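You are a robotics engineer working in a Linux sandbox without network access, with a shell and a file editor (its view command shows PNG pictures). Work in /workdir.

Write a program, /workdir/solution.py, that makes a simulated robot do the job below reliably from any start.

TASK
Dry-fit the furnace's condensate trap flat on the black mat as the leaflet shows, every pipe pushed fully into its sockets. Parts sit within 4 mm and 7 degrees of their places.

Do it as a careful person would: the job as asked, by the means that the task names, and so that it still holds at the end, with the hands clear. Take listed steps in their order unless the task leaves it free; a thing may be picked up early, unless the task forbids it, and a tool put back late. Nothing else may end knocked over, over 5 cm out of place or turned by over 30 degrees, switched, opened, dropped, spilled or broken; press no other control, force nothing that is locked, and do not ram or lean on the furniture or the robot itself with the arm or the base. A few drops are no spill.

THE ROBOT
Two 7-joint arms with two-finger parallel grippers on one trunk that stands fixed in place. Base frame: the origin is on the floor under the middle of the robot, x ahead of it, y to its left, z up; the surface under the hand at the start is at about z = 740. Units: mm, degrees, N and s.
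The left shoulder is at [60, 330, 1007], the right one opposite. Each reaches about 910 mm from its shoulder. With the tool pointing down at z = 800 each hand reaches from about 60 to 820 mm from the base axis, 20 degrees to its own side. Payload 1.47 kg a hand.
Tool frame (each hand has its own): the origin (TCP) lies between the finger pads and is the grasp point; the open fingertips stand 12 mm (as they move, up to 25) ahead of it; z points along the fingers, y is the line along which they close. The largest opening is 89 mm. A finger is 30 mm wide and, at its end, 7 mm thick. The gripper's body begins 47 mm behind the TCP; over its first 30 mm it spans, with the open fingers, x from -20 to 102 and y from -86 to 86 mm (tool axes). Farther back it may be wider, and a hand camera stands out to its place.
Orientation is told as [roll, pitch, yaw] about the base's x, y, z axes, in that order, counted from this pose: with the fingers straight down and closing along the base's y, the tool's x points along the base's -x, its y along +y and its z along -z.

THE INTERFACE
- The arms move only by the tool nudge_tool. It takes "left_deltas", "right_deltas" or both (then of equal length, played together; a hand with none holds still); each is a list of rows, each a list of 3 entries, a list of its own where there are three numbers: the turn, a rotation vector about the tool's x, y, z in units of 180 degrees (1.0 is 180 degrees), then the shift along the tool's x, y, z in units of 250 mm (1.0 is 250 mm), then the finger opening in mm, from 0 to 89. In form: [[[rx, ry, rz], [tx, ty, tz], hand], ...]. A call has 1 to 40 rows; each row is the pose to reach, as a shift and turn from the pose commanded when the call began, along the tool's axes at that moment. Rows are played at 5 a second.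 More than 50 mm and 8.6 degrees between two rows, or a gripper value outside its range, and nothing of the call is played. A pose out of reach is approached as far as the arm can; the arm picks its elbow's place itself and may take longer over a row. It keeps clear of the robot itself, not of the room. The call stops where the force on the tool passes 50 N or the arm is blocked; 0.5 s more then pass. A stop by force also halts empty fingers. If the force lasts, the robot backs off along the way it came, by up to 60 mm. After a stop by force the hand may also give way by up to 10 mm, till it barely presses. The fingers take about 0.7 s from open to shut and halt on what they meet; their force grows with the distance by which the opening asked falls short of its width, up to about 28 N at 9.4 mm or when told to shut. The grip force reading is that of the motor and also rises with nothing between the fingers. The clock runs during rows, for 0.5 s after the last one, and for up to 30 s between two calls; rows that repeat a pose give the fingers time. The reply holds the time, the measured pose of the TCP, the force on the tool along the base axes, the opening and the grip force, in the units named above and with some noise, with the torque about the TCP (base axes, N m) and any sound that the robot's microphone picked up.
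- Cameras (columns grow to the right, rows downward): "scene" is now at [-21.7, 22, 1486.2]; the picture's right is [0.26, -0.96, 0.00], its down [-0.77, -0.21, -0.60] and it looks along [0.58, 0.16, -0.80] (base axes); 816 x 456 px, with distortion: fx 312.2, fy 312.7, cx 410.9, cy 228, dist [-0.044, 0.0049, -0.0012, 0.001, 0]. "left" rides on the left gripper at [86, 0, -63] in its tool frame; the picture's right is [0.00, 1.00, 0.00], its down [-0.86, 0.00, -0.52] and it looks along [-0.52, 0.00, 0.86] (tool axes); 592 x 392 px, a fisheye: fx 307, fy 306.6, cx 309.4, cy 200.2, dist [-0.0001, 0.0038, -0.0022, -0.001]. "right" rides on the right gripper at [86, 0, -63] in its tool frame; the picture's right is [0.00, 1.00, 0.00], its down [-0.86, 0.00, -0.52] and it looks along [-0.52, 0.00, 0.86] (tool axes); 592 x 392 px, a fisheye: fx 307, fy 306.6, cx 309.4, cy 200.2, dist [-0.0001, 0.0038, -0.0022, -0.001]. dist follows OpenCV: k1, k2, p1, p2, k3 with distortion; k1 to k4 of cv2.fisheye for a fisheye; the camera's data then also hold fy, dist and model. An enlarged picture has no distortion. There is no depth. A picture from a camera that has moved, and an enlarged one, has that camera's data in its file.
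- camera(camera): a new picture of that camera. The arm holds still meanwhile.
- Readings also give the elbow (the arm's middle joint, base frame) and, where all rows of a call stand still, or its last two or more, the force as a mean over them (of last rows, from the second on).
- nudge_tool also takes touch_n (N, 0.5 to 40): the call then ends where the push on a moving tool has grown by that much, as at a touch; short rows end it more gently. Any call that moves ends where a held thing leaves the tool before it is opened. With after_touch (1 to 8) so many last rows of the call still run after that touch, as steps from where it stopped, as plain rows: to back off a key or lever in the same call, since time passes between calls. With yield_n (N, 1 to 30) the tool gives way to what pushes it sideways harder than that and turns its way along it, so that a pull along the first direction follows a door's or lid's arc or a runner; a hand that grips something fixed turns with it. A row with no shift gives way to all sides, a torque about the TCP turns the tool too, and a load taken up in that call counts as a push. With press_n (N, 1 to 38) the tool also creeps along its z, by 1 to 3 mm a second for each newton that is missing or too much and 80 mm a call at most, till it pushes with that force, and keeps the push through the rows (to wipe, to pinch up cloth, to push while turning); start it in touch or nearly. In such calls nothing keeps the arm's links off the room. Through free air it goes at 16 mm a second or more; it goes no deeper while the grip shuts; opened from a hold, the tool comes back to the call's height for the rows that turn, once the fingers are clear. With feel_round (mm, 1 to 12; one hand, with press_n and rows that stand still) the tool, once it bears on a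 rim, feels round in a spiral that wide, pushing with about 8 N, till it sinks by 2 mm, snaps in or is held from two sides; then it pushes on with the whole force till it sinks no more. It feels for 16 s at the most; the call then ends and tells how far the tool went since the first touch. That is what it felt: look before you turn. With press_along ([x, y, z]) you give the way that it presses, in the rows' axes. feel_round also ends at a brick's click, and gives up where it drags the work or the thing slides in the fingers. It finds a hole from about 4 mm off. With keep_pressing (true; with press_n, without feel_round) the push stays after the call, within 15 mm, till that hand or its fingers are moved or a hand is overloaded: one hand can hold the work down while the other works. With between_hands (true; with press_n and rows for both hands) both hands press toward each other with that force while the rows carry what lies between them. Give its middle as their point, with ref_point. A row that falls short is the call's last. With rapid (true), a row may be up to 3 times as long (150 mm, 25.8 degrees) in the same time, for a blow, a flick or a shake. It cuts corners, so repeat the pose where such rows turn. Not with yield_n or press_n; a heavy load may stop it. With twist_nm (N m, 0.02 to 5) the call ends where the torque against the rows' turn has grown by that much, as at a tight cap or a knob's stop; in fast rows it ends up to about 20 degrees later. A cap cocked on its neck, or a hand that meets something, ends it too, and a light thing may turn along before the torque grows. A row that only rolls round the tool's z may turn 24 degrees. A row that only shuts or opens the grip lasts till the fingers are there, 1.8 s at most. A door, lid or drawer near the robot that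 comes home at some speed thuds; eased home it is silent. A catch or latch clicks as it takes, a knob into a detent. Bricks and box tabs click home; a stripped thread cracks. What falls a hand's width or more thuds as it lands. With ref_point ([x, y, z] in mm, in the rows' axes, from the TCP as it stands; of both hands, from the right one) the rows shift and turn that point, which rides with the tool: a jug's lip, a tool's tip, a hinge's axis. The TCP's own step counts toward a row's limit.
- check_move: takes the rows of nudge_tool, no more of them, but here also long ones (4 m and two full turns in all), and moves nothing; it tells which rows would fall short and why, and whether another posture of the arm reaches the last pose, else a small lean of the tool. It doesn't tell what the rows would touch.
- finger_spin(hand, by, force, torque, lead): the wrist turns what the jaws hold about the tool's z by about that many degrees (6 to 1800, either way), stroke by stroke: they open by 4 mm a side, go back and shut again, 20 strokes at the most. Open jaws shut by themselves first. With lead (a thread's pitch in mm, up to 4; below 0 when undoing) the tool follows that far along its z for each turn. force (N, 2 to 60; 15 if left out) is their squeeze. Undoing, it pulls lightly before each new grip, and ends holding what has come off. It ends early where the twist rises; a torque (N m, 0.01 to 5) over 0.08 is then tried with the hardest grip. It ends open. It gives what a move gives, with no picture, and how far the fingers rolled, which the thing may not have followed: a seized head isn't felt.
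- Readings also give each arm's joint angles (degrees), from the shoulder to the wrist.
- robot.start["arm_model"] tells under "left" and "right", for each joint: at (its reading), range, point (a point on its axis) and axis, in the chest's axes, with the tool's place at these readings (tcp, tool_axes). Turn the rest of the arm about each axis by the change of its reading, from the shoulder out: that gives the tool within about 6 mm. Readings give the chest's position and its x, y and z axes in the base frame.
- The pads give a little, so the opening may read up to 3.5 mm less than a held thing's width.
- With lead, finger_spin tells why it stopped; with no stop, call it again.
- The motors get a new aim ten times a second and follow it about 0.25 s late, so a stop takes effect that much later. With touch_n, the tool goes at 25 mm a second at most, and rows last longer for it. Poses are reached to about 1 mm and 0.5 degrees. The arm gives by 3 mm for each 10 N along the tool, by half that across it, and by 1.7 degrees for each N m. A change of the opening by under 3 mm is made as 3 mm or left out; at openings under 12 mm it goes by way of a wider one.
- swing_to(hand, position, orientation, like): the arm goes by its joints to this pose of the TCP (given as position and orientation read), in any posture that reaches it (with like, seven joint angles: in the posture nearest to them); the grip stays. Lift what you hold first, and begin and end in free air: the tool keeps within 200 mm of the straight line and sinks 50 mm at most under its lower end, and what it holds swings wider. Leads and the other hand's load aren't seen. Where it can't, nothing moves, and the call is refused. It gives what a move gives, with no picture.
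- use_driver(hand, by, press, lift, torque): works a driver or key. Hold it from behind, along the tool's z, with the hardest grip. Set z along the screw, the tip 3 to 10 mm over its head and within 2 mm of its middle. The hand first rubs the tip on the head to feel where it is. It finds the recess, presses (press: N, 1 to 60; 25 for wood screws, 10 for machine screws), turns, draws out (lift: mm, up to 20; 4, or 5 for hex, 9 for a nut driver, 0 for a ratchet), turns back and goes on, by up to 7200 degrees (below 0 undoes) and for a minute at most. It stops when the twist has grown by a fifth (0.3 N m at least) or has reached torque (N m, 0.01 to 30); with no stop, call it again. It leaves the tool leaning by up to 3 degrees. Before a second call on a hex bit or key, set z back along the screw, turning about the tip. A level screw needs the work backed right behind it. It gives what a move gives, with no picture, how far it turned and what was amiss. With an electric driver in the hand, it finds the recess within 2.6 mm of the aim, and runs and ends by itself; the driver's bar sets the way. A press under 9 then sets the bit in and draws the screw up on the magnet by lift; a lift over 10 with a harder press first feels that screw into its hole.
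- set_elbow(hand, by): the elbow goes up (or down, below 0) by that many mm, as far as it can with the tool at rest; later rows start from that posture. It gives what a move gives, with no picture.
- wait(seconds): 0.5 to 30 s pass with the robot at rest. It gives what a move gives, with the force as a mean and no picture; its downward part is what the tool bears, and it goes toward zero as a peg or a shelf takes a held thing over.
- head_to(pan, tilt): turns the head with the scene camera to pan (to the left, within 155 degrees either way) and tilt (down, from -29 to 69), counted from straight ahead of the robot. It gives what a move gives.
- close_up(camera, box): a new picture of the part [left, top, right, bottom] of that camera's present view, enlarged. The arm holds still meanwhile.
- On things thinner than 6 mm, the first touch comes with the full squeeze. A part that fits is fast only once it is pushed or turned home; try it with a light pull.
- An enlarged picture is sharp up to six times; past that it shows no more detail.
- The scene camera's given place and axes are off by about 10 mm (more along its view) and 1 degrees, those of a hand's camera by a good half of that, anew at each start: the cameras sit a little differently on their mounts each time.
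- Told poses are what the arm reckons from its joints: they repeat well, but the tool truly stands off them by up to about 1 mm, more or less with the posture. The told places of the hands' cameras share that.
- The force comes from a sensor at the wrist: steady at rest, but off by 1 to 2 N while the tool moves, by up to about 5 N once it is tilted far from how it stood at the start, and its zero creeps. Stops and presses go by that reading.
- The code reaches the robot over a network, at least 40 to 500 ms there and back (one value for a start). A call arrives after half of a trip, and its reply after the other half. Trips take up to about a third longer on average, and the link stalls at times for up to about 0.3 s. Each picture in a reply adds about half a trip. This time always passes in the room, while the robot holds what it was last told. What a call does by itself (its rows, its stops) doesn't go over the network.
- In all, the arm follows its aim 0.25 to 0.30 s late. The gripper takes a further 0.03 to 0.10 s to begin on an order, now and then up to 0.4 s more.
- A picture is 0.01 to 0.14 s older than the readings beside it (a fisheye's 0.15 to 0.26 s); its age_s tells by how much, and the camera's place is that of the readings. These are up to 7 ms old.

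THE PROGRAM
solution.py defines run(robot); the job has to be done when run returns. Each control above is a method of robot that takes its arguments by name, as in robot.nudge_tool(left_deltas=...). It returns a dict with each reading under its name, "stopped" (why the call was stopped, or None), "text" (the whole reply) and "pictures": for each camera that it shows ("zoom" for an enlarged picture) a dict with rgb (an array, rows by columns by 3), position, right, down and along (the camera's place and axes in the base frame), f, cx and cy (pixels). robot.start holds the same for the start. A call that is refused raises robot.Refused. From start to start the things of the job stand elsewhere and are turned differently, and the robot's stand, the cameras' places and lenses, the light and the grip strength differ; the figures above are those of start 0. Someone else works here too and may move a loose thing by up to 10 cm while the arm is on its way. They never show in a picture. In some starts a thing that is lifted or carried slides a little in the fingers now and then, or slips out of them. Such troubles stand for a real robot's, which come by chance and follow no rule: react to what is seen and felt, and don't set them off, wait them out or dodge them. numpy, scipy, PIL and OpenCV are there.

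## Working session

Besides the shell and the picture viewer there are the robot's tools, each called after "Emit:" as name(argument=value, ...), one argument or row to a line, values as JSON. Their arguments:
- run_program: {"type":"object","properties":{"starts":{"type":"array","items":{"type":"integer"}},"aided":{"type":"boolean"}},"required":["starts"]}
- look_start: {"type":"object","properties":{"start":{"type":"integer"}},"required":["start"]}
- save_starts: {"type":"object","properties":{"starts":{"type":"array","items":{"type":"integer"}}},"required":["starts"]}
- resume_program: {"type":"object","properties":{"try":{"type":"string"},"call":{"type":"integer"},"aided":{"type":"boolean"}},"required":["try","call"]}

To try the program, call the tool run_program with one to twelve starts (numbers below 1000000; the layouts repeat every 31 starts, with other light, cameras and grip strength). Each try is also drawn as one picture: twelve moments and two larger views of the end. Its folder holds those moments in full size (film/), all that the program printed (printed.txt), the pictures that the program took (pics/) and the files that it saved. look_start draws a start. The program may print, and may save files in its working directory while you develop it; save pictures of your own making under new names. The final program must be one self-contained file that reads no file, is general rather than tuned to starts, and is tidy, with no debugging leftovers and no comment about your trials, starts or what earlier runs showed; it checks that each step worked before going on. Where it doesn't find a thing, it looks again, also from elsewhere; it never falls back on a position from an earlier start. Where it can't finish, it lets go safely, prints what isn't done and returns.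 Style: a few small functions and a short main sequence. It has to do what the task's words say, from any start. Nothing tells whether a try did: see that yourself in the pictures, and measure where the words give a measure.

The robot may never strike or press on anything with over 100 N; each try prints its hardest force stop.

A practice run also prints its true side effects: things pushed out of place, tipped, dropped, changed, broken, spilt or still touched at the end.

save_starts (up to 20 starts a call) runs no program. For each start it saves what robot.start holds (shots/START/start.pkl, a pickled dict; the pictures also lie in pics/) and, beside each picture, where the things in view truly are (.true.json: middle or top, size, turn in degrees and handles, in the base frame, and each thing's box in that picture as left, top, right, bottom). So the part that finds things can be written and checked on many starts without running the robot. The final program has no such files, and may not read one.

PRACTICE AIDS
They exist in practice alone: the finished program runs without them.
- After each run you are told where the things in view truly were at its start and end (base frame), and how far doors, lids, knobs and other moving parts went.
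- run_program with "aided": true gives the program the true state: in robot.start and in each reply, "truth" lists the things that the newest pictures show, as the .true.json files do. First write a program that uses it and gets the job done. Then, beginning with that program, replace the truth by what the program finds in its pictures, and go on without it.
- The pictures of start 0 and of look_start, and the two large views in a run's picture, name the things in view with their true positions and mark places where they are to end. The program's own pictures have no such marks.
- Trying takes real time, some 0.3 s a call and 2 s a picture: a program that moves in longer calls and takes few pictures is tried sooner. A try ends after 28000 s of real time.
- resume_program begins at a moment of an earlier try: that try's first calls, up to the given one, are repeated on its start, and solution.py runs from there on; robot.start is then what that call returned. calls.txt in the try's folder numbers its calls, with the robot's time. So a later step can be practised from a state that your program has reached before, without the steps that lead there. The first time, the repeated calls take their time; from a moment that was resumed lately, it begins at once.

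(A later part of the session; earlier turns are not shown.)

```bash
cd /workdir && sed -n '556,578p' runs/024_start12/trace.txt | cut -c1-140; sed -n '/^\[573 /,/^\[625 /p' runs/024_start12/log.txt | cut -c1-250; sed -n '127,134p' runs/024_start8/trace.txt | cut -c1-140; sed -n '/^\[156 /,/^\[190 /p' runs/024_start8/log.txt | grep -v TRUE | cut -c1-220; ls runs/024_start8/pics | head -30
```

```text
556 1073.6 l 9 [668.6, -5.6, 859.7] [0.2, 15.0, 76.4] F [-0.5, 0.1, 0.2] M [0.0, -0.06, 0.01] o 88.8 0.0 | [379.8, -420.7, 1000.0] [-0.1, -0
557 camera
558 1077.6 l 14 [738.5, 376.9, 854.6] [-0.3, 14.9, 111.7] F [-0.3, -0.4, 0.9] M [0.11, -0.03, 0.02] o 88.8 0.0 | [379.8, -420.7, 1000.0] [-0
559 camera
560 1079.7 l 3 [752.6, 338.2, 812.4] [0.0, 0.1, 97.0] F [-0.2, 0.3, 0.2] M [-0.03, -0.03, 0.01] o 38.1 0.1 | [379.6, -421.0, 999.9] [-0.1, -
561 1082.2 l 1 [753.0, 338.9, 766.8] [0.1, 0.1, 96.6] F [-0.4, -0.4, -0.1] M [0.08, -0.06, 0.01] o 38.1 0.0 | [379.8, -420.6, 999.9] [-0.1, 
562 1083.3 l 3 [753.0, 338.9, 767.0] [0.1, 0.1, 96.6] F [-0.4, 0.0, 0.0] M [0.02, -0.05, 0.02] o 38.1 0.0 | [379.8, -420.6, 999.9] [-0.1, -0
563 1084.6 l 2 [753.0, 338.8, 766.9] [0.1, 0.1, 97.1] F [-0.4, 0.0, 0.2] M [0.02, -0.05, 0.01] o 25.9 28.7 | [379.8, -420.6, 999.9] [-0.1, -
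564 1085.8 l 3 [752.1, 339.2, 813.4] [-0.1, 0.1, 96.6] F [-0.5, -0.4, 0.0] M [0.07, -0.07, 0.0] o 25.9 28.0 | [379.8, -420.6, 999.9] [-0.1, 
565 1087.3 l 4 [696.3, 231.5, 811.7] [0.1, -0.4, 94.6] F [-0.6, -0.6, 0.0] M [0.1, -0.09, 0.01] o 25.9 28.6 | [379.7, -420.7, 999.9] [-0.1, 
566 1088.9 l 4 [638.6, 124.6, 813.3] [-0.2, 0.2, 91.6] F [-0.5, -0.7, 0.0] M [0.12, -0.07, 0.01] o 25.9 28.4 | [379.7, -420.7, 999.9] [-0.1,
567 1091.3 l 2 [639.6, 124.1, 771.4] [-0.1, 0.3, 91.0] F [-3.9, 1.8, 6.7] M [-0.07, 0.01, -0.1] o 25.9 27.4 | [379.6, -420.6, 1000.0] [-0.1,
568 1092.5 l 3 [640.2, 123.9, 771.6] [-0.1, 0.2, 90.8] F [-3.6, 1.8, 9.8] M [-0.22, 0.05, -0.11] o 25.9 28.2 | [379.5, -420.6, 1000.1] [-0.1
569 1093.7 l 3 [640.2, 123.8, 771.5] [0.0, 0.3, 91.2] F [-3.5, 1.6, 10.4] M [-0.25, 0.03, -0.1] o 25.9 27.7 | [379.5, -420.6, 1000.1] [-0.1,
570 1095.0 l 3 [640.2, 123.8, 771.5] [-0.2, 0.2, 91.3] F [-2.6, 1.6, 12.7] M [-0.22, 0.09, -0.03] o 25.9 27.9 | [379.5, -420.6, 1000.1] [-0.
571 1096.2 l 3 [640.2, 123.7, 771.5] [-0.4, 0.1, 91.3] F [-2.2, 0.1, 14.9] M [-0.03, 0.06, -0.1] o 25.9 27.7 | [379.4, -420.7, 1000.1] [-0.1
572 1097.9 l 2 [640.0, 123.7, 771.5] [-0.3, 0.1, 91.3] F [-0.5, 0.0, 0.3] M [0.01, -0.07, 0.01] o 38.9 0.0 | [379.8, -420.6, 999.9] [-0.1, -
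573 1098.9 l 2 [635.9, 126.5, 800.6] [0.9, -0.4, 91.3] F [-0.7, 0.1, -0.3] M [0.01, -0.09, 0.01] o 38.9 0.0 | [379.8, -420.6, 999.9] [-0.1, 
574 1100.1 l 2 [636.4, 125.4, 801.9] [0.8, -0.4, 91.3] F [-0.6, -0.1, 0.1] M [0.03, -0.09, 0.01] o 52.1 0.1 | [379.8, -420.6, 999.9] [-0.1, 
575 1100.9 l 1 [636.6, 125.1, 810.9] [0.2, -0.7, 91.3] F [-0.5, -0.5, -0.1] M [0.1, -0.07, 0.01] o 52.1 0.0 | [379.8, -420.6, 1000.0] [-0.1,
576 1104.7 l 12 [379.6, 419.2, 999.6] [0.2, 0.3, -179.8] F [-0.4, -0.2, -0.2] M [0.05, -0.06, 0.0] o 52.1 0.0 | [379.7, -420.7, 1000.0] [-0.
577 1109.8 l 18 [579.5, 370.6, 1031.0] [-0.2, 20.1, -90.3] F [-0.5, -0.4, 0.3] M [0.06, -0.08, -0.01] o 88.8 0.1 | [379.7, -420.7, 999.9] [-
578 camera
[573 t1099] TROUBLE in carry the left hand did not reach its goal
[576 t1105] SEARCH ()
[598 t1150]  found 5 loose 9 laid
[598 t1150] STEP 9 short pipe
[598 t1150]  joint l (180, 16, 0, 9)
[600 t1168]  examine l short pipe [640.5 116.6  91.3] s1.00 err[ 0.5 -0.4  0.3] z753.0 tilt90
[600 t1168]  carry l short pipe w 26 [640.5 116.6 767.5 271.3   0. ] -> [638.9 124.5 767.5 271.3   0. ]
[611 t1188]   measure l H170 trap [640.5  47.3   1.2] | 0:-0.3,-0.4,-1.1 1:-0.3,0.3,-0.2 9:30.3,0.4,0.3
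[611 t1188]      TRUE worst 1.3 G-frame 4.4 frame err [ 0.3 -0.1 -0. ] | 0:-0.8,-0.2,-1 1:-0.8,0.3,-0z756 2:0.3,0.4,1 3:-0.1,0.3,-1z756 4:1.0,0.7,1 5:-0.3,0.3,1z756 6:-0.6,-0.1,1 7:0.6,0.3,-0z756 8:0.8,-1.0,1z755 9:30.6,0.4,1z753
[634 t1229]   squeezed: pusher 2.6 holder 2.8 N, holder at -1.6
[639 t1238]   push_home ok
[642 t1242]   measure l H330 trap [640.2  47.8   1.4] | 0:-0.4,-0.1,-0.3 1:-0.4,0.0,-0.2 2:-0.4,0.5,-0.4 3:-0.5,-0.1,-1.9 4:1.3,0.2,0.1 5:-0.2,0.6,1.1 6:-0.0,0.0,0.3 7:0.0,0.0,-0.5 8:-0.5,-0.5,0.9 9:0.0,0.6,0.1
[642 t1242]      TRUE worst 1.5 G-frame 2.5 frame err [ 0.6 -0.5 -0.3] | 0:-0.6,-0.1,-1 1:-0.4,0.1,-1z756 2:-0.5,1.1,-1 3:-0.6,0.0,-1z756 4:0.4,0.9,0 5:-0.5,0.3,0z756 6:-0.8,0.5,0 7:1.2,0.9,-1z756 8:0.6,0.1,0z755 9:0.6,0.9,89z756
[644 t1247]   measure l H170 trap [640.3  47.9   1.5] | 0:-0.2,-0.3,-0.4 1:-0.2,0.2,-0.3 9:0.4,0.6,-0.3
[644 t1247]      TRUE worst 1.5 G-frame 2.5 frame err [ 0.8 -0.4 -0.3] | 0:-0.6,-0.1,-1 1:-0.4,0.1,-1z756 2:-0.5,1.1,-1 3:-0.6,0.0,-1z756 4:0.4,0.9,0 5:-0.5,0.3,0z756 6:-0.8,0.5,0 7:1.2,0.9,-1z756 8:0.6,0.1,0z755 9:0.6,0.9,89z756
[644 t1247] STEP 10 short pipe
[644 t1247]  joint l (180, -8, 0, 9)
[646 t1251]  examine l short pipe [792.2 421.7  26. ] s1.00 err[ 0.2 -0.3  0. ] z753.0 tilt90
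[646 t1251]  carry l short pipe w 26 [786.6 419.  771.   26.  -19. ] -> [711.1  49.8 771.    1.5 -19. ]
[660 t1274]   measure l H170 trap [641.3  47.7   1.6] | 0:0.1,-0.2,-0.3(s0.84) 8:-0.5,-1.1,1.5 9:-0.7,0.5,-0.7 10:29.4,0.9,-0.7
[660 t1274]      TRUE worst 1.5 G-frame 2.5 frame err [ 1.8 -0.6 -0.2] | 0:-0.6,-0.1,-1 1:-0.4,0.1,-1z756 2:-0.5,1.1,-1 3:-0.6,0.0,-1z756 4:0.4,0.9,0 5:-0.5,0.3,0z756 6:-0.8,0.5,0 7:1.2,0.9,-1z756 8:0.6,0.1,0z755 9:0.6,0.9,89z756 10:30.5,0.7,-1z753
[681 t1314]   squeezed: pusher 2.5 holder 3.4 N, holder at -0.4
[686 t1325]   push_home ok
[689 t1329]   measure l H329 trap [640.3  47.9   1.4] | 0:-0.2,-0.3,-0.3 1:-0.2,-0.3,-0.3 2:-0.4,0.3,-0.3 3:-0.3,-0.2,-0.7 4:1.2,0.4,-0.2 5:-0.4,0.6,0.6 6:0.0,0.2,0.4 7:0.2,0.1,-0.2 8:-0.6,-0.5,0.7 9:1.6,0.4,-0.7 10:0.3,0.5,0.6
[689 t1329]      TRUE worst 3.2 G-frame 3.7 frame err [ 0.4  0.1 -0. ] | 0:-0.2,-0.6,-0 1:-0.1,0.2,-0z756 2:0.0,-0.4,1 3:0.8,0.2,-0z756 4:0.6,0.9,-0 5:-0.3,0.3,1z756 6:-0.6,0.2,1 7:0.9,0.5,-0z756 8:0.7,-0.5,1z755 9:3.1,0.3,-34z755 10:1.1,0.1,1z756
[691 t1333]   measure l H170 trap [640.7  48.    1.6] | 0:0.2,-0.6,-0.2 8:-0.4,-0.9,1.5 9:0.9,0.7,-1.7 10:0.3,0.5,0.5
[691 t1333]      TRUE worst 3.2 G-frame 3.7 frame err [0.7 0.2 0.2] | 0:-0.2,-0.6,-0 1:-0.1,0.2,-0z756 2:0.0,-0.4,1 3:0.8,0.2,-0z756 4:0.6,0.9,-0 5:-0.3,0.3,1z756 6:-0.6,0.2,1 7:0.9,0.5,-0z756 8:0.7,-0.5,1z755 9:3.1,0.3,-34z755 10:1.1,0.1,1z756
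[691 t1333] STEP 11 adapter
[691 t1333]  joint l (180, 16, 0, 9)
[691 t1333] STEP 9 short pipe
[691 t1333]  joint l (180, 16, 0, 9)
[693 t1338]   measure l H170 trap [640.2  47.9   1.7] | 0:-0.4,-0.5,-0.1 1:-0.4,-0.0,-0.4 9:2.4,0.7,-1.1 10:-0.1,0.3,1.3
[693 t1338]      TRUE worst 3.2 G-frame 3.7 frame err [0.3 0.1 0.2] | 0:-0.2,-0.6,-0 1:-0.1,0.2,-0z756 2:0.0,-0.4,1 3:0.8,0.2,-0z756 4:0.6,0.9,-0 5:-0.3,0.3,1z756 6:-0.6,0.2,1 7:0.9,0.5,-0z756 8:0.7,-0.5,1z755 9:3.1,0.3,-34z755 10:1.1,0.1,1z756
[707 t1363]   squeezed: pusher 2.7 holder 4.7 N, holder at -0.2
[712 t1371]   push_home ok
[715 t1376]   measure l H329 trap [640.3  47.    1.4] | 0:-0.3,-0.8,0.2 1:-0.3,-0.5,-0.6 2:0.7,0.3,0.0 3:-0.3,0.6,0.6 4:0.9,0.3,0.3 5:-0.3,0.1,1.1 6:-0.1,-0.4,0.4 7:-0.2,-0.1,-0.9 8:-0.5,-1.2,1.0 9:0.1,0.2,-0.2 10:7.0,0.3,1.1
[715 t1376]      TRUE worst 7.4 G-frame 7.8 frame err [-0.3 -0.2  0.3] | 0:0.3,-0.9,1 1:1.7,-0.5,-0z756 2:1.5,-0.3,-0 3:0.9,0.6,1z756 4:0.8,1.1,-0 5:-0.6,0.2,1z756 6:-0.9,-0.3,1 7:0.4,0.5,-0z756 8:0.5,-1.3,1z755 9:1.8,-0.6,-41z756 10:7.4,-0.7,2z755
[717 t1380]   measure l H171 trap [640.4  47.4   1.5] | 0:-0.2,-1.1,0.3 1:-0.2,-0.5,-0.7 9:0.4,0.3,-0.5 10:6.3,0.3,2.7
[717 t1380]      TRUE worst 7.4 G-frame 7.8 frame err [-0.2  0.2  0.4] | 0:0.3,-0.9,1 1:1.7,-0.5,-0z756 2:1.5,-0.3,-0 3:0.9,0.6,1z756 4:0.8,1.1,-0 5:-0.6,0.2,1z756 6:-0.9,-0.3,1 7:0.4,0.5,-0z756 8:0.5,-1.3,1z755 9:1.8,-0.6,-41z756 10:7.4,-0.7,2z755
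[721 t1390]  examine r adapter [ 675.2 -276.1  113.3] s0.99 err[0.1 0.6 0.3] z757.0 tilt90
[721 t1390]  carry r adapter w 33 [ 678.3 -283.2  771.1  113.3  -28. ] -> [637.9 139.7 771.1  91.5 -28. ]
[735 t1419]   measure l H171 trap [640.3  47.6   1.6] | 0:-0.1,-1.3,-0.0 1:-0.1,-0.5,-0.7 9:-1.3,0.3,-0.6 10:6.4,0.2,2.6 11:28.4,0.8,-0.2
[735 t1419]      TRUE worst 7.4 G-frame 7.8 frame err [-0.3  0.4  0.4] | 0:0.3,-0.9,1 1:1.7,-0.5,-0z756 2:1.5,-0.3,-0 3:0.9,0.6,1z756 4:0.8,1.1,-0 5:-0.6,0.2,1z756 6:-0.9,-0.3,1 7:0.4,0.5,-0z756 8:0.5,-1.3,1z755 9:1.8,-0.6,-41z756 10:7.4,-0.7,2z755 1
[753 t1447]   thread ok
[756 t1451]   measure l H329 trap [640.2  47.4   1.4] | 0:-0.3,-0.1,0.2 1:-0.3,-0.4,-0.2 2:0.4,0.1,-0.3 3:-0.1,0.3,-1.2 4:0.9,0.3,-0.2 5:-0.3,0.5,0.6 6:-0.0,-0.2,0.4 7:-0.1,0.1,-0.4 8:-0.6,-0.9,0.8 9:-0.1,0.4,-0.8 10:7.2,0.3,-0.4 11:20.0,0.9,-0.4
[756 t1451]      TRUE worst 10.2 G-frame 11.7 frame err [-0.  -1.4 -0.2] | 0:-0.1,-1.5,0 1:1.3,-0.4,-1z756 2:1.2,-0.6,-1 3:1.1,0.7,0z756 4:1.0,1.5,-1 5:-1.0,0.9,0z756 6:-1.3,1.0,0 7:1.7,1.3,-1z756 8:0.1,0.5,0z755 9:10.2,0.4,-2z756 10:7.8,1.4,-1z755 1
[758 t1456]   measure l H172 trap [640.1  48.1   1.6] | 0:-0.2,-0.5,0.0 1:-0.2,-0.3,-0.4 9:-0.5,0.6,-1.1 10:6.7,0.0,1.5 11:20.1,1.2,-0.7
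[758 t1456]      TRUE worst 10.2 G-frame 11.7 frame err [-0.1 -0.8 -0.1] | 0:-0.1,-1.5,0 1:1.3,-0.4,-1z756 2:1.2,-0.6,-1 3:1.1,0.7,0z756 4:1.0,1.5,-1 5:-1.0,0.9,0z756 6:-1.3,1.0,0 7:1.7,1.3,-1z756 8:0.1,0.5,0z755 9:10.2,0.4,-2z756 10:7.8,1.4,-1z755 1
[774 t1486]   squeezed: pusher 5.5 holder 8.5 N, holder at -3.2
[779 t1495]   push_home ok
[782 t1500]   measure l H330 trap [639.8  48.1   1.6] | 0:-0.0,0.7,-0.7 1:-0.0,0.9,-0.1 2:0.4,0.7,0.7 3:-0.7,0.2,0.2 4:1.0,0.2,-0.1 5:-0.2,0.8,0.4 6:0.0,0.3,0.2 7:0.5,0.0,-0.7 8:-0.4,-0.3,0.9 9:-0.6,1.1,-1.3(s0.00) 10:7.7,-0.0,-0.5 11:0.1,0.8,-0.2
[782 t1500]      TRUE worst 7.8 G-frame 8.8 frame err [-0.4 -0.2  0.1] | 0:1.0,1.0,-0 1:1.2,0.8,1z756 2:1.5,0.1,2 3:0.2,0.5,-0z756 4:1.2,1.1,1 5:-0.7,0.8,1z756 6:-1.0,0.6,1 7:1.3,0.9,-0z756 8:0.4,-0.1,1z755 9:0.7,-0.0,-0z756 10:7.8,-0.3,1z755 11:1.2,
[784 t1504]   measure l H172 trap [639.7  48.5   1.7] | 0:0.0,0.2,-0.9 1:0.0,0.9,-0.3 9:0.2,0.9,-1.3 10:7.2,-0.3,1.2 11:-0.1,1.1,-0.5
[784 t1504]      TRUE worst 7.8 G-frame 8.8 frame err [-0.5  0.2  0.3] | 0:1.0,1.0,-0 1:1.2,0.8,1z756 2:1.5,0.1,2 3:0.2,0.5,-0z756 4:1.2,1.1,1 5:-0.7,0.8,1z756 6:-1.0,0.6,1 7:1.3,0.9,-0z756 8:0.4,-0.1,1z755 9:0.7,-0.0,-0z756 10:7.8,-0.3,1z755 11:1.2,
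[784 t1504] STEP 12 cap
[784 t1504]  joint l (180, -8, 0, 9)
[784 t1504] STEP 10 short pipe
[784 t1504]  joint l (180, -8, 0, 9)
[786 t1508]   measure l H170 trap [640.2  48.4   1.8] | 0:0.2,0.4,-0.7 8:-0.1,-0.6,1.4 9:0.4,0.7,-1.2(s0.00) 10:8.1,0.3,-0.4 11:-0.3,1.0,0.4
[786 t1508]      TRUE worst 7.8 G-frame 8.8 frame err [0.  0.1 0.4] | 0:1.0,1.0,-0 1:1.2,0.8,1z756 2:1.5,0.1,2 3:0.2,0.5,-0z756 4:1.2,1.1,1 5:-0.7,0.8,1z756 6:-1.0,0.6,1 7:1.3,0.9,-0z756 8:0.4,-0.1,1z755 9:0.7,-0.0,-0z756 10:7.8,-0.3,1z755 11:1.2,-0.
[799 t1533]   squeezed: pusher 3.7 holder 4.5 N, holder at -1.5
[804 t1546]   push_home ok
[807 t1549]   measure l H329 trap [639.8  48.    1.7] | 0:0.2,-0.1,-0.5 1:0.2,-0.0,0.1 2:0.1,0.2,0.3 3:-0.2,-0.2,-0.2 4:0.6,0.0,-0.2 5:-0.0,0.4,0.4 6:0.0,0.0,0.4 7:0.2,0.0,-0.1 8:-0.4,-0.5,0.6 9:0.1,0.8,-1.2(s0.00) 10:-0.1,0.5,-0.3 11:0.3,1.0,0.3
[807 t1549]      TRUE worst 1.5 G-frame 2.6 frame err [ 0.6 -0.1 -0. ] | 0:0.1,0.2,-1 1:0.3,0.3,0z756 2:0.3,0.0,0 3:0.3,0.7,0z756 4:0.4,0.4,0 5:-0.0,0.2,0z756 6:-0.4,0.3,0 7:1.0,0.4,-1z756 8:1.0,-0.1,0z755 9:0.9,0.2,0z756 10:0.8,0.6,-1z756 11:1.4,0.7
[809 t1553]   measure l H170 trap [640.   48.    1.9] | 0:0.6,-0.2,-0.7 8:-0.0,-0.7,1.3 9:0.1,0.8,-1.2(s0.00) 10:0.2,0.9,-0.4 11:0.2,1.3,0.2
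[809 t1553]      TRUE worst 1.5 G-frame 2.6 frame err [ 0.8 -0.1  0.2] | 0:0.1,0.2,-1 1:0.3,0.3,0z756 2:0.3,0.0,0 3:0.3,0.7,0z756 4:0.4,0.4,0 5:-0.0,0.2,0z756 6:-0.4,0.3,0 7:1.0,0.4,-1z756 8:1.0,-0.1,0z755 9:0.9,0.2,0z756 10:0.8,0.6,-1z756 11:1.4,0.7
[815 t1567]  examine r cap [ 778.5 -259.7  335.4] s1.00 err[0.5 0.3 0.4] z757.0 tilt91
[815 t1567]  carry r cap w 33 [ 771.5 -256.5  771.1  335.4  -28. ] -> [732.2  51.1 771.1   1.9 -28. ]
[830 t1594]   measure l H169 trap [640.   47.8   1.9] | 0:0.4,-0.2,-0.6 8:-0.0,-0.7,1.4 9:0.2,0.7,-1.2(s0.00) 10:-0.4,0.8,-0.7 11:0.1,1.3,0.1 12:30.3,-0.2,0.6
[830 t1594]      TRUE worst 1.5 G-frame 2.6 frame err [ 0.7 -0.4  0.2] | 0:0.1,0.2,-1 1:0.3,0.3,0z756 2:0.3,0.0,0 3:0.3,0.7,0z756 4:0.4,0.4,0 5:-0.0,0.2,0z756 6:-0.4,0.3,0 7:1.0,0.4,-1z756 8:1.0,-0.1,0z755 9:0.9,0.2,0z756 10:0.8,0.6,-1z756 11:1.4,0.7
[849 t1622]   thread ok
[852 t1626]   measure l H330 trap [640.   47.6   1.6] | 0:-2.9,-0.3,0.6 1:-2.9,-0.4,-0.6 2:1.1,0.2,0.1 3:-0.2,0.3,-1.0 4:0.8,0.2,0.2 5:-0.2,0.2,0.3 6:-0.1,-0.0,0.3 7:0.1,0.1,-0.3 8:-0.6,-0.7,0.6 9:-0.3,1.8,-6.0(s0.71) 10:2.9,0.2,-0.0 11:0.3,0.8,1.9 1
[852 t1626]      TRUE worst 9.0 G-frame 7.7 frame err [-1.   0.2  0.4] | 0:-1.3,-0.1,1 1:2.1,-0.6,-0z756 2:2.1,-0.5,1 3:0.9,2.1,2z756 4:1.0,1.4,1 5:-1.0,0.2,1z756 6:-1.3,-0.2,1 7:0.5,1.0,-0z756 8:0.0,-1.2,1z755 9:0.7,-0.0,-0z756 10:9.0,-0.5,-0z756 11
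[854 t1630]   measure l H170 trap [640.5  47.7   1.8] | 0:-2.6,-0.5,0.6 8:-0.4,-1.2,1.5 9:-0.5,1.6,-7.3(s0.62) 10:2.6,0.5,-0.6 11:0.1,1.0,1.9 12:22.0,0.9,-0.8
[854 t1630]      TRUE worst 9.0 G-frame 7.7 frame err [-0.5  0.3  0.6] | 0:-1.3,-0.1,1 1:2.1,-0.6,-0z756 2:2.1,-0.5,1 3:0.9,2.1,2z756 4:1.0,1.4,1 5:-1.0,0.2,1z756 6:-1.3,-0.2,1 7:0.5,1.0,-0z756 8:0.0,-1.2,1z755 9:0.7,-0.0,-0z756 10:9.0,-0.5,-0z756 11
[868 t1660]   squeezed: pusher 3.9 holder 6.8 N, holder at -2.2
[873 t1671]   push_home ok
[876 t1675]   measure l H330 trap [640.1  47.4   1.9] | 0:-0.3,0.1,-0.8 1:-0.3,0.1,0.0 2:-0.4,-0.1,0.3 3:0.1,-0.5,-0.6 4:1.0,0.6,-0.3 5:-0.6,0.8,0.3 6:-0.4,0.1,0.7 7:0.4,-0.1,-0.8 8:-0.9,-1.0,0.8 9:0.1,1.0,-9.4 10:2.8,0.7,-0.6(s0.00) 11:0.4,1.2,1.4 1
[876 t1675]      TRUE worst 1.4 G-frame 3.4 frame err [ 0.3 -0.1  0.1] | 0:-0.4,0.8,-1 1:-0.2,0.0,0z756 2:-0.1,-0.1,0 3:0.4,0.4,-1z756 4:0.3,0.3,-1 5:-0.8,0.4,1z756 6:-0.2,-0.4,1 7:1.4,0.3,0z756 8:0.3,-0.7,1z755 9:0.5,0.7,3z756 10:0.2,0.0,-1z756 11:1
[878 t1679]   measure l H170 trap [639.7  47.5   2.1] | 0:-0.0,-0.1,-0.7 8:-0.1,-1.2,1.8 9:-0.1,1.1,-10.2(s0.70) 10:0.0,0.9,-0.7 11:0.3,1.4,1.0 12:0.0,1.2,-1.1
[878 t1679]      TRUE worst 1.4 G-frame 3.4 frame err [-0.1 -0.   0.3] | 0:-0.4,0.8,-1 1:-0.2,0.0,0z756 2:-0.1,-0.1,0 3:0.4,0.4,-1z756 4:0.3,0.3,-1 5:-0.8,0.4,1z756 6:-0.2,-0.4,1 7:1.4,0.3,0z756 8:0.3,-0.7,1z755 9:0.5,0.7,3z756 10:0.2,0.0,-1z756 11:1
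[878 t1679] STEP 13 barb
[878 t1679]  joint r (180, 16, 0, 9)
[878 t1679] STEP 7 short pipe
[878 t1679]  joint r (180, 16, 0, 9)
[881 t1687]   measure r H189 trap [640.9  47.4   1.6] | 4:1.6,0.5,0.4 5:-0.5,0.8,0.6 6:0.0,-0.2,1.0 7:1.0,-0.6,0.2 8:-1.6,-0.9,-0.1
[881 t1687]      TRUE worst 1.4 G-frame 3.4 frame err [ 1.1 -0.1 -0.2] | 0:-0.4,0.8,-1 1:-0.2,0.0,0z756 2:-0.1,-0.1,0 3:0.4,0.4,-1z756 4:0.3,0.3,-1 5:-0.8,0.4,1z756 6:-0.2,-0.4,1 7:1.4,0.3,0z756 8:0.3,-0.7,1z755 9:0.5,0.7,3z756 10:0.2,0.0,-1z756 11:1
[883 t1694]  examine r barb [ 630.6 -358.5  243.5] s0.96 err[ 0.4 -0.3 -0.5] z757.0 tilt90
[883 t1694]  carry r barb w 33 [ 630.6 -358.5  767.   423.5    0. ] -> [ 606.2 -147.6  767.    91.6    0. ]
[895 t1718]   measure r H194 trap [640.3  47.5   1.6] | 4:1.7,0.6,0.3 5:-0.6,0.8,0.6 6:0.0,-0.2,0.9 7:-0.2,-0.5,0.2 8:-1.3,-0.9,0.2 13:30.3,-1.4,0.1
[895 t1718]      TRUE worst 1.4 G-frame 3.4 frame err [ 0.5 -0.  -0.2] | 0:-0.4,0.8,-1 1:-0.2,0.0,0z756 2:-0.1,-0.1,0 3:0.4,0.4,-1z756 4:0.3,0.3,-1 5:-0.8,0.4,1z756 6:-0.2,-0.4,1 7:1.4,0.3,0z756 8:0.3,-0.7,1z755 9:0.5,0.7,3z756 10:0.2,0.0,-1z756 11:1
< truncated lines 115-148 >
...0,0.9 2:17.4,-2.0,-0.0
[197 t452]   measure l H277 trap [540.8  43.3  -1.6] | 0:0.0,-0.0,0.0 1:-0.0,-1.4,1.2 2:17.5,-2.9,0.6
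[209 t478]   squeezed: pusher 3.7 holder 5.4 N, holder at -1.2
[214 t489]   push_home ok
[217 t492]   measure l H346 trap [542.6  44.2  -0.6] | 0:0.0,0.0,0.0 1:0.0,0.4,-0.4 2:1.3,1.7,-1.8
[219 t496]   measure l H277 trap [542.5  44.4  -0.9] | 0:-0.0,0.0,0.0 1:0.0,-0.1,-0.1 2:1.3,0.6,-0.9
[219 t496] STEP 3 short pipe
[219 t496]  joint r (180, 16, 0, 9)
[221 t503]  examine l short pipe [544.6 279.7 154.9] s1.00 err[ 0.6 -0.3 -0.1] z753.0 tilt90
[221 t503]  carry l short pipe w 26 [544.6 279.7 767.5 334.9   0. ] -> [377.3 -30.  767.5 269.1   0. ]
[236 t533]   measure r H170 trap [541.   43.7  -1.4] | 1:-0.5,-0.6,0.2 2:0.5,-0.0,-0.9 3:30.1,-0.9,-0.1
[248 t559]   squeezed: pusher 3.1 holder 3.4 N, holder at -0.9
[253 t568]   push_home ok
[256 t572]   measure r H330 trap [541.5  44.   -1.2] | 0:-0.0,0.0,0.6 1:-0.0,-0.4,0.2 2:0.0,-0.0,-0.8 3:1.1,0.0,-0.6
[258 t576]   measure r H170 trap [540.9  44.   -1. ] | 1:0.0,-0.3,-0.2 2:-0.0,0.0,-0.1 3:-0.1,0.1,-0.7
[258 t576] STEP 4 elbow
[258 t576]  joint r (180, 16, 0, 9)
[258 t576] STEP 3 short pipe
[258 t576]  joint r (180, 16, 0, 9)
[260 t579]   measure r H170 trap [540.8  44.2  -0.9] | 1:0.1,-0.3,-0.3 2:-0.1,0.1,0.1 3:-0.3,-0.0,-0.8
[263 t585]  examine l elbow [417.4 259.7 334.6] s0.99 err[0.4 0.1 0.6] z757.0 tilt0
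[263 t585]  carry l elbow w 33 [449.  244.7 767.  334.6   0. ] -> [409.8 -77.8 767.   -0.9   0. ]
[276 t614]   measure r H182 trap [540.9  44.5  -0.9] | 1:0.3,-0.7,-0.2 2:-0.3,0.0,-0.6 3:-0.0,0.0,-0.7 4:30.6,1.4,0.0
[292 t640]   thread ok
[295 t644]   measure r H330 trap [541.3  44.2  -1.1] | 0:-0.3,0.0,0.3 1:-0.3,-0.4,0.0 2:0.3,-0.0,-0.7 3:0.0,1.1,-0.2 4:23.2,1.2,0.6
[297 t648]   measure r H181 trap [541.   44.2  -0.9] | 1:-0.2,-0.8,-0.2 2:0.2,-0.0,-0.7 3:0.0,0.8,-1.0 4:22.1,2.0,-0.6
[314 t680]   squeezed: pusher 4.3 holder 5.0 N, holder at -1.9
[319 t689]   push_home ok
[322 t693]   measure r H330 trap [541.4  44.1  -0.9] | 0:-0.3,-0.0,0.1 1:-0.3,-0.1,0.0 2:0.3,0.0,0.0 3:-0.0,0.3,0.4 4:0.2,-0.0,0.3
[324 t697]   measure r H180 trap [540.9  44.   -0.9] | 1:-0.0,-0.5,-0.0 2:0.0,-0.0,-0.5 3:0.1,0.5,0.5(s0.00) 4:-0.4,0.4,-0.2
[324 t697] STEP 5 medium pipe
[324 t697]  joint l (180, 16, 0, 9)
[327 t704]  examine l medium pipe [419.4 179.1  11.6] s1.00 err[0.4 0.1 0.6] z753.0 tilt90
[327 t704]  carry l medium pipe w 26 [419.4 179.1 767.5  11.6   0. ] -> [467.4 -48.9 767.5  -0.9   0. ]
[344 t730]   measure l H192 trap [542.3  43.7  -1. ] | 1:-1.2,-0.2,0.1 2:0.4,0.1,-0.4 3:0.1,0.6,0.6(s0.00) 4:0.3,0.5,0.3 5:28.1,0.0,-0.2
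[361 t764]   squeezed: pusher 2.8 holder 3.9 N, holder at -0.2
[366 t775]   push_home ok
[369 t779]   measure l H345 trap [541.8  43.6  -0.9] | 0:-1.0,0.3,0.4 1:-1.0,0.2,-0.2 2:0.1,0.3,0.1 3:-0.3,0.1,1.2 4:0.8,0.9,-0.0 5:-0.2,0.6,0.3
[371 t783]   measure l H192 trap [542.2  43.5  -1. ] | 0:-1.3,0.4,0.4 1:-1.3,-0.0,-0.1 2:0.1,0.2,-0.1 3:-0.2,0.3,0.4 4:0.7,0.9,0.1 5:-0.5,0.6,-0.0
[371 t783] STEP 6 white tee
[371 t783]  joint l (180, 0, 0, 0)
[371 t783] STEP 5 medium pipe
[371 t783]  joint l (180, 16, 0, 9)
[373 t786]   measure l H192 trap [542.7  43.4  -1.1] | 0:-0.7,0.4,0.4 1:-0.7,-0.0,0.0 2:-0.1,0.3,-0.6 3:-0.2,0.4,0.4(s0.00) 4:0.8,0.9,0.3 5:-0.6,0.6,0.0
[375 t790]  examine l white tee [717.4 170.5 184.5] s1.00 err[ 0.7 -0.1  0.5] z757.0 tilt0
[375 t790]  carry l white tee w 52.6 [707.7 169.8 764.7 274.5   0. ] -> [530.8 -60.1 764.7  -1.1   0. ]
[386 t809]   measure l H253 trap [541.8  43.7  -0.9] | 0:-0.6,0.3,0.3 1:-0.6,0.2,-0.1 2:-0.0,0.3,0.1 3:-0.3,-0.2,1.1 4:0.7,0.6,0.1 5:-0.6,0.6,-0.2 6:29.5,0.4,-0.3
[408 t843]   thread ok
[411 t847]   measure l H345 trap [542.   44.1  -0.7] | 0:-0.6,0.0,-0.1 1:-0.6,0.3,-0.2 2:0.5,0.8,-0.3 3:-0.8,0.8,0.6 4:0.8,0.1,0.7 5:-0.1,0.8,-0.9 6:21.9,2.2,-1.0
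[413 t851]   measure l H253 trap [542.3  44.1  -0.6] | 0:-0.2,-0.1,-0.1 1:-0.2,0.1,-0.4 2:0.3,0.8,-0.4 3:-0.8,0.2,1.2 4:0.7,-0.1,0.9 5:0.1,0.6,-1.2 6:21.3,2.2,-0.7
[431 t888]   squeezed: pusher 5.0 holder 7.7 N, holder at -1.7
[436 t899]   push_home ok
[439 t903]   measure l H346 trap [541.9  44.1  -0.8] | 0:-0.4,0.0,0.2 1:-0.4,0.2,-0.5 2:0.2,0.4,0.7 3:-0.4,0.3,0.7 4:0.4,0.1,-0.0 5:-0.1,0.3,0.3 6:0.1,0.4,-0.3
[441 t907]   measure l H252 trap [542.5  44.   -0.8] | 0:-0.1,-0.1,0.0 1:-0.1,0.1,-0.4 2:0.1,0.2,0.8 3:-0.4,0.5,0.7(s0.00) 4:0.2,-0.0,0.1 5:0.0,0.2,-0.2 6:-0.3,0.3,-0.1
[441 t907] STEP 7 short pipe
[441 t907]  joint r (180, 16, 0, 9)
[443 t913]  examine l short pipe [644.4 260.7  98.7] s1.00 err[ 0.4  0.7 -0.3] z753.0 tilt90
[443 t913]  carry l short pipe w 26 [644.4 260.7 767.5  98.7   0. ] -> [ 500.2 -126.4  767.5   89.2    0. ]
[459 t944]   measure r H169 trap [541.2  43.5  -0.8] | 5:0.2,0.2,-0.0 6:-0.3,0.1,-0.0 7:29.2,0.0,-0.1
[477 t977]   squeezed: pusher 3.6 holder 6.5 N, holder at -1.3
[482 t987]   push_home ok
[485 t991]   measure r H330 trap [541.1  43.9  -1.1] | 0:-0.5,0.4,0.6 1:-0.5,0.1,-0.2 2:0.0,0.2,0.3 3:-0.2,-0.2,-0.2 4:0.3,0.1,-0.1 5:-0.1,0.2,-0.0 6:-0.4,0.2,-0.1 7:0.6,0.7,-0.4
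[487 t995]   measure r H171 trap [541.3  42.6  -1.2] | 5:-0.0,0.2,0.0 6:-0.6,0.2,0.1 7:0.6,0.5,-0.8
[487 t995] STEP 8 medium pipe
[487 t995]  joint l (180, 0, 0, 0)
[490 t1002]  examine l medium pipe [514.6 363.2  31.7] s1.00 err[ 0.6  0.2 -0.3] z753.0 tilt90
[490 t1002]  carry l medium pipe w 26 [514.6 363.2 767.5  31.7   0. ] -> [591.3 -52.4 767.5  -1.2   0. ]
[504 t1025]   measure l H192 trap [542.5  42.9  -1.1] | 0:-0.1,0.6,0.1 5:0.2,0.0,-0.3 6:-0.3,0.1,-0.0 7:0.3,0.2,-0.5 8:28.1,1.2,-0.3
[522 t1061]   squeezed: pusher 3.2 holder 4.8 N, holder at -1.5
[527 t1075]   push_home ok
[530 t1079]   measure l H345 trap [542.4  42.3  -1.4] | 0:-0.2,1.7,0.9 1:-0.2,0.9,0.1 2:0.2,0.7,0.2 3:-0.7,0.1,-0.1 4:0.3,-0.1,-0.1 5:0.1,0.1,0.1 6:0.1,0.2,0.1 7:2.4,0.1,-1.0 8:-0.1,-0.2,0.5
[532 t1083]   measure l H192 trap [542.8  42.5  -1.3] | 0:0.2,1.3,0.3 5:0.0,0.1,-0.1 6:0.1,0.3,-0.1 7:2.5,-0.1,-1.0 8:0.2,0.2,0.2
[532 t1083] STEP 9 short pipe
[532 t1083]  joint l (180, 16, 0, 9)
[534 t1087]  examine l short pipe [611.7 355.6  27. ] s1.00 err[-0.3  0.6  0. ] z753.0 tilt90
[534 t1087]  carry l short pipe w 26 [611.7 355.6 767.5  27.    0. ] -> [544.5 119.5 767.5  88.7   0. ]
[546 t1107]   measure l H187 trap [543.   42.9  -1.3] | 0:0.0,1.4,0.6 1:0.0,0.9,0.1 9:28.9,-0.2,-0.2
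[560 t1135]   squeezed: pusher 4.2 holder 3.0 N, holder at -0.7
[565 t1144]   push_home ok
[568 t1148]   measure l H346 trap [542.4  42.3  -1.3] | 0:-0.3,0.4,-0.3 1:-0.3,0.6,-0.2 2:0.5,0.8,0.5 3:-0.8,-0.3,-2.3 4:0.3,-0.2,0.3 5:0.2,0.0,0.6 6:0.3,0.1,-0.2 7:2.2,0.2,-1.0 8:-0.2,-0.3,0.6 9:0.5,0.3,-0.1
[570 t1154]   measure l H184 trap [542.3  42.8  -1.2] | 0:-0.1,0.2,-0.5 1:-0.1,0.7,-0.2 9:0.7,0.6,-0.3
[570 t1154] STEP 10 short pipe
[570 t1154]  joint l (180, 0, 0, 0)
[572 t1158]  examine l short pipe [732.3 409.5  15.4] s1.00 err[0.3 0.5 0.4] z753.0 tilt90
[572 t1158]  carry l short pipe w 26 [732.3 409.5 767.5  15.4   0. ] -> [619.2  41.2 767.5  -1.2   0. ]
[589 t1186]   measure l H185 trap [543.2  42.6  -1.2] | 0:0.3,0.3,-0.5(s0.83) 8:0.0,-0.6,1.4 9:-0.5,0.3,-1.0 10:29.1,0.5,-0.2
[609 t1224]   squeezed: pusher 3.5 holder 4.5 N, holder at -1.5
[614 t1236]   push_home ok
[617 t1240]   measure l H346 trap [542.8  41.8  -1.5] | 0:0.1,-0.2,-0.2 1:0.1,-0.1,-0.1 2:-0.3,0.4,-1.0 3:-0.4,-0.2,1.0 4:0.8,0.4,-0.3 5:-0.4,0.5,0.8 6:-0.1,0.1,0.3 7:2.5,0.1,-0.6 8:-0.1,-0.6,0.7 9:2.5,0.4,-0.2 10:0.3,0.
[619 t1244]   measure l H185 trap [543.7  42.6  -1.3] | 0:0.2,-0.4,0.1 8:-0.1,-1.0,1.6 9:1.7,0.5,-1.9 10:0.3,0.4,0.0
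[619 t1244] STEP 11 adapter
[619 t1244]  joint l (180, 16, 0, 9)
[619 t1244] STEP 9 short pipe
[619 t1244]  joint l (180, 16, 0, 9)
[621 t1250]   measure l H186 trap [543.1  42.3  -1.2] | 0:-0.2,-0.2,-0.1 1:-0.2,0.2,-0.2 9:3.3,0.6,-0.8 10:-0.2,0.2,0.8
[640 t1283]   squeezed: pusher 5.5 holder 6.9 N, holder at -0.5
[645 t1292]   push_home ok
[648 t1296]   measure l H346 trap [542.6  41.3  -1.5] | 0:0.5,-0.4,-0.1 1:0.5,-0.0,-0.2 2:0.6,0.6,-0.8 3:-0.6,0.6,0.5 4:0.5,-0.2,1.0 5:0.2,-0.5,0.2 6:0.2,-0.7,0.1 7:1.5,0.1,-0.8 8:-0.3,-1.6,1.1 9:0.1,-0.4,-0.3 10:6.9,0.3
[650 t1301]   measure l H185 trap [543.1  41.9  -1.3] | 0:0.7,-0.6,-0.3 1:0.7,-0.1,-0.5 9:0.3,-0.1,-1.0 10:6.5,0.3,1.2
[653 t1310]  examine r adapter [ 730.1 -343.8   80.8] s0.96 err[-0.2 -0.4 -0.2] z757.0 tilt90
[653 t1310]  carry r adapter w 33 [ 730.1 -343.8  767.   260.8    0. ] -> [545.4 141.8 767.  268.7   0. ]
[668 t1341]   measure l H187 trap [542.9  42.1  -1.4] | 0:0.5,-0.6,-0.1 1:0.5,-0.1,-0.3 9:-0.6,-0.2,-1.0 10:6.7,0.3,1.0 11:30.5,-0.2,0.5(s0.85)
[684 t1368]   thread ok
[687 t1372]   measure l H344 trap [542.   42.9  -1.1] | 0:-0.4,2.5,-0.7 1:-0.4,1.3,1.5 2:0.7,0.3,-0.6 3:-0.3,0.4,0.0 4:0.6,0.1,0.3 5:-0.1,0.3,0.4 6:-0.0,0.5,-0.1 7:2.7,0.4,-1.0 8:-0.3,-0.0,0.8 9:2.5,0.7,-1.4 10:7.5,-0.9,
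[689 t1377]   measure l H189 trap [542.6  43.6  -1. ] | 0:-0.2,2.1,-0.8 1:-0.2,1.2,1.3 9:2.1,1.0,-1.1 10:7.1,-1.1,-1.3 11:19.4,1.7,-1.2
[702 t1403]   squeezed: pusher 4.2 holder 4.1 N, holder at -0.3
[707 t1414]   push_home ok
[710 t1418]   measure l H346 trap [541.5  42.4  -1.1] | 0:0.4,0.2,-0.2 1:0.4,0.5,0.0 2:0.7,0.6,0.1 3:-0.6,0.3,0.8 4:0.2,-0.3,0.5 5:0.3,-0.2,-0.2 6:0.1,0.1,0.0 7:2.4,0.2,-1.2 8:-0.2,-0.5,0.7 9:2.4,1.1,-1.1(s0.00) 10:8.0,-
[712 t1423]   measure l H188 trap [542.   43.3  -0.9] | 0:0.5,-0.0,-0.3 1:0.5,0.6,-0.6 9:-0.0,-0.1,-0.4 10:7.3,-0.2,1.3 11:0.4,-0.0,-0.2
[712 t1423] STEP 12 cap
[712 t1423]  joint l (180, 0, 0, 0)
[712 t1423] STEP 10 short pipe
[712 t1423]  joint l (180, 0, 0, 0)
[714 t1428]   measure l H186 trap [542.3  42.7  -0.8] | 0:0.5,-0.0,-0.4 8:0.4,-0.2,1.2 9:-0.1,0.1,-0.5(s0.00) 10:8.9,0.4,0.0 11:0.3,0.2,0.2
[729 t1457]   squeezed: pusher 7.5 holder 8.7 N, holder at 0.4
[734 t1468]   push_home ok
[737 t1472]   measure l H346 trap [540.4  42.5  -0.6] | 0:2.7,-0.6,-1.0 1:2.7,0.5,-0.6 2:3.0,1.4,0.2 3:-1.4,1.3,-0.6 4:-0.2,-0.7,2.0 5:0.7,-0.8,-0.5 6:0.9,-0.1,-0.6 7:2.3,-0.1,-0.9 8:0.6,0.1,-0.0 9:-0.6,-1.5,4.7(s0.72) 1
[739 t1477]   measure l H185 trap [541.4  42.8  -0.4] | 0:3.1,-0.8,-1.0 8:1.1,-0.2,0.8 9:-0.8,-1.0,4.9(s0.80) 10:-0.2,1.9,-1.1 11:0.2,0.2,-2.1
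[753 t1504]   squeezed: pusher 5.0 holder 6.5 N, holder at -0.7
[758 t1516]   push_home ok
[761 t1520]   measure l H345 trap [540.6  42.5  -0.6] | 0:1.5,0.3,-0.2 1:1.5,0.5,-0.3 2:1.4,0.6,0.1 3:-0.6,0.6,1.0 4:0.1,0.0,1.0 5:-0.0,-0.5,-0.4 6:0.9,0.1,-0.7 7:2.6,-0.0,-1.5 8:0.5,0.2,0.1 9:0.3,-0.6,6.0 10:-1.4,0.3,-0
[763 t1525]   measure l H186 trap [541.4  42.7  -0.5] | 0:1.8,0.1,-0.4 8:0.8,-0.2,0.7 9:0.1,-0.6,6.3(s0.71) 10:-1.4,0.5,-0.7 11:0.1,0.7,-1.3
[769 t1540]  examine r cap [ 561.9 -221.   385.9] s0.89 err[-2.1  0.  -0.1] z757.0 tilt91
[769 t1540]  carry r cap w 33 [ 561.9 -221.   767.   385.9    0. ] -> [641.4  41.9 767.   -0.5   0. ]
[782 t1568]   measure l H185 trap [541.6  42.6  -0.5] | 0:1.7,0.1,-0.4 8:0.9,0.0,0.9 9:0.1,-0.5,6.4(s0.75) 10:-1.7,0.4,-0.7 11:0.4,0.7,-1.2 12:32.8,-0.2,0.7
[804 t1602]   thread ok
[807 t1606]   measure l H346 trap [540.5  42.6  -0.6] | 0:1.1,-0.4,-0.4 1:1.1,0.3,-0.7 2:2.4,0.7,1.1 3:-0.7,1.9,9.6 4:0.0,-0.1,1.2 5:0.1,-0.5,-0.1 6:0.8,-0.1,-0.5 7:2.4,0.0,-1.3 8:0.6,-0.0,0.0 9:-0.4,-0.7,6.1(s0.76) 10:-
[809 t1611]   measure l H185 trap [541.6  42.6  -0.5] | 0:1.2,-0.5,-0.3 8:0.8,-0.3,0.9 9:-0.5,0.0,6.2(s0.72) 10:-1.2,1.1,-0.6 11:0.3,0.6,-2.1 12:21.2,1.6,-0.6(s0.82)
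[821 t1638]   squeezed: pusher 2.5 holder 3.5 N, holder at -0.5
[826 t1650]   push_home ok
[829 t1654]   measure l H346 trap [541.   42.2  -0.7] | 0:0.4,-0.1,-0.5 1:0.4,0.1,-0.2 2:0.2,0.2,-0.1 3:-0.2,1.8,6.9(s0.75) 4:0.3,0.0,0.2 5:-0.0,-0.3,0.6 6:0.5,-0.3,-0.5 7:2.2,0.3,-1.7 8:0.2,-0.1,0.1 9:-0.1,-0.3,8.1 10:-
[831 t1658]   measure l H186 trap [541.9  42.6  -0.5] | 0:0.4,-0.2,-0.2 8:0.4,-0.2,0.9 9:-0.2,0.4,6.9(s0.71) 10:-0.4,0.6,-0.8 11:0.7,0.3,-0.4 12:-0.4,0.7,-0.3
[831 t1658] STEP 13 barb
[831 t1658]  joint r (180, 16, 0, 9)
[831 t1658] STEP 7 short pipe
[831 t1658]  joint r (180, 16, 0, 9)
[834 t1667]   measure r H170 trap [540.7  41.2  -1.1] | 5:0.4,-0.0,0.9 6:0.5,-0.5,-0.1 7:2.1,-0.2,-1.0 8:-2.4,-0.1,-0.8
[852 t1697]   squeezed: pusher 7.0 holder 13.8 N, holder at -0.9
[857 t1706]   push_home ok
[860 t1710]   measure r H330 trap [539.7  42.7  -0.9] | 0:-0.2,-0.5,-0.4 1:-0.2,-0.7,-0.1 2:-0.8,-0.4,-0.5 3:0.4,0.2,6.7(s0.74) 4:0.7,0.0,0.8 5:-0.0,-0.6,1.5 6:-0.2,-1.2,0.0 7:-1.3,0.5,-0.9 8:-1.1,-1.8,0.6 9:-0.5,-0.0,7.
[862 t1714]   measure r H170 trap [540.1  41.6  -1.1] | 5:0.1,-0.5,1.4 6:-0.4,-1.4,0.3 7:-1.2,0.3,-0.7 8:-3.0,-1.6,0.1
[864 t1722]  examine r barb [ 431.3 -260.8  268.1] s0.97 err[-1.2  1.2  0.1] z757.0 tilt90
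[864 t1722]  carry r barb w 33 [ 431.3 -260.8  767.   448.1    0. ] -> [ 496.3 -151.6  767.    88.9    0. ]
[879 t1748]   measure r H175 trap [540.1  41.5  -1.1] | 5:0.1,-0.6,1.2 6:-0.4,-1.5,0.3 7:-1.5,0.4,-0.4 13:30.2,0.2,0.0
[896 t1777]   thread ok
[899 t1782]   measure r H330 trap [539.6  42.6  -1.1] | 0:-0.4,-0.1,0.3 1:-0.4,-0.6,0.3 2:-0.6,-0.3,-0.8 3:0.3,0.1,8.7(s0.74) 4:0.8,0.3,0.6 5:-0.3,-0.2,1.0 6:-0.3,-0.6,-0.3 7:-0.6,0.9,-0.7 8:-0.7,0.0,-1.1 9:-0.1,-0.0,7.9
[901 t1786]   measure r H176 trap [540.   41.2  -1.3] | 5:-0.2,-0.3,1.1 6:-0.3,-0.7,-0.2 7:-0.7,0.7,-0.6 8:-2.0,0.1,-1.6 13:20.7,1.0,-0.0
[920 t1820]   squeezed: pusher 1.7 holder 6.9 N, holder at -1.6
[925 t1830]   push_home ok
[928 t1834]   measure r H330 trap [539.2  41.8  -1.2] | 0:-0.3,0.7,0.1 1:-0.3,0.0,0.6 2:-0.7,-0.0,-0.5 3:0.0,-0.2,9.3(s0.70) 4:0.3,0.3,-0.9 5:-0.3,1.6,-2.0(s0.83) 6:-0.4,2.5,0.4 7:-1.1,0.6,-0.5(s0.00) 8:-0.5,1.6,0.9 9:0.
[930 t1839]   measure r H175 trap [539.7  40.3  -1.4] | 5:-0.2,1.4,-1.1 6:-0.2,2.2,0.1 7:-1.1,0.4,-0.5(s0.00) 8:-2.0,2.0,0.1 13:1.4,0.1,0.3
[934 t1850]   measure l H347 trap [540.5  41.   -1.2] | 0:-0.3,1.3,0.3 1:-0.3,0.5,0.5 2:-0.2,0.6,-0.9 3:-0.6,0.5,8.4(s0.74) 4:0.5,0.7,-0.5 5:-0.7,1.4,-1.2 6:-0.3,2.2,0.3 7:-1.5,0.4,-0.4(s0.00) 8:0.4,1.5,1.3 9:1.3,-0.0,8.
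[934 t1850] INSPECT {0: 0.8, 4: 1.2, 8: 1.5, 11: 2.2, 12: 1.6, 13: 2.3}
[934 t1850]  joint r (180, 16, 0, 9)
[937 t1859]   measure r H175 trap [540.3  40.5  -1.5] | 5:-0.4,2.0,-0.7 6:-0.3,2.4,0.5 7:2.4,0.1,-0.2 8:-2.1,2.1,0.4 13:1.8,-0.0,0.7
[949 t1883]   squeezed: pusher 2.7 holder 5.2 N, holder at -0.4
[954 t1892]   push_home ok
[959 t1902]   measure l H346 trap [540.3  41.5  -1.1] | 0:-0.2,0.7,0.5 1:-0.2,0.2,0.5 2:-0.5,0.1,-0.4 3:-0.1,0.4,6.4(s0.82) 4:0.9,1.2,-0.5 5:-1.2,0.5,1.1(s0.84) 6:-0.3,0.5,-0.4 7:2.1,0.5,-0.3(s0.00) 8:0.4,0.6,0.0 9:0.7,-
[959 t1902] INSPECT {0: 1.3, 4: 1.2, 8: 1.6, 11: 1.7, 12: 1.2, 13: 0.9}
[961 t1908] END
000_left.json
000_left.png
000_right.json
000_right.png
000_scene.json
000_scene.png
008_left.json
008_left.png
010_left.json
010_left.png
013_left.json
013_left.png
015_left.json
015_left.png
018_left.json
018_left.png
022_right.json
022_right.png
024_right.json
024_right.png
027_right.json
027_right.png
029_right.json
029_right.png
032_right.json
032_right.png
036_left.json
036_left.png
038_left.json
038_left.png
```

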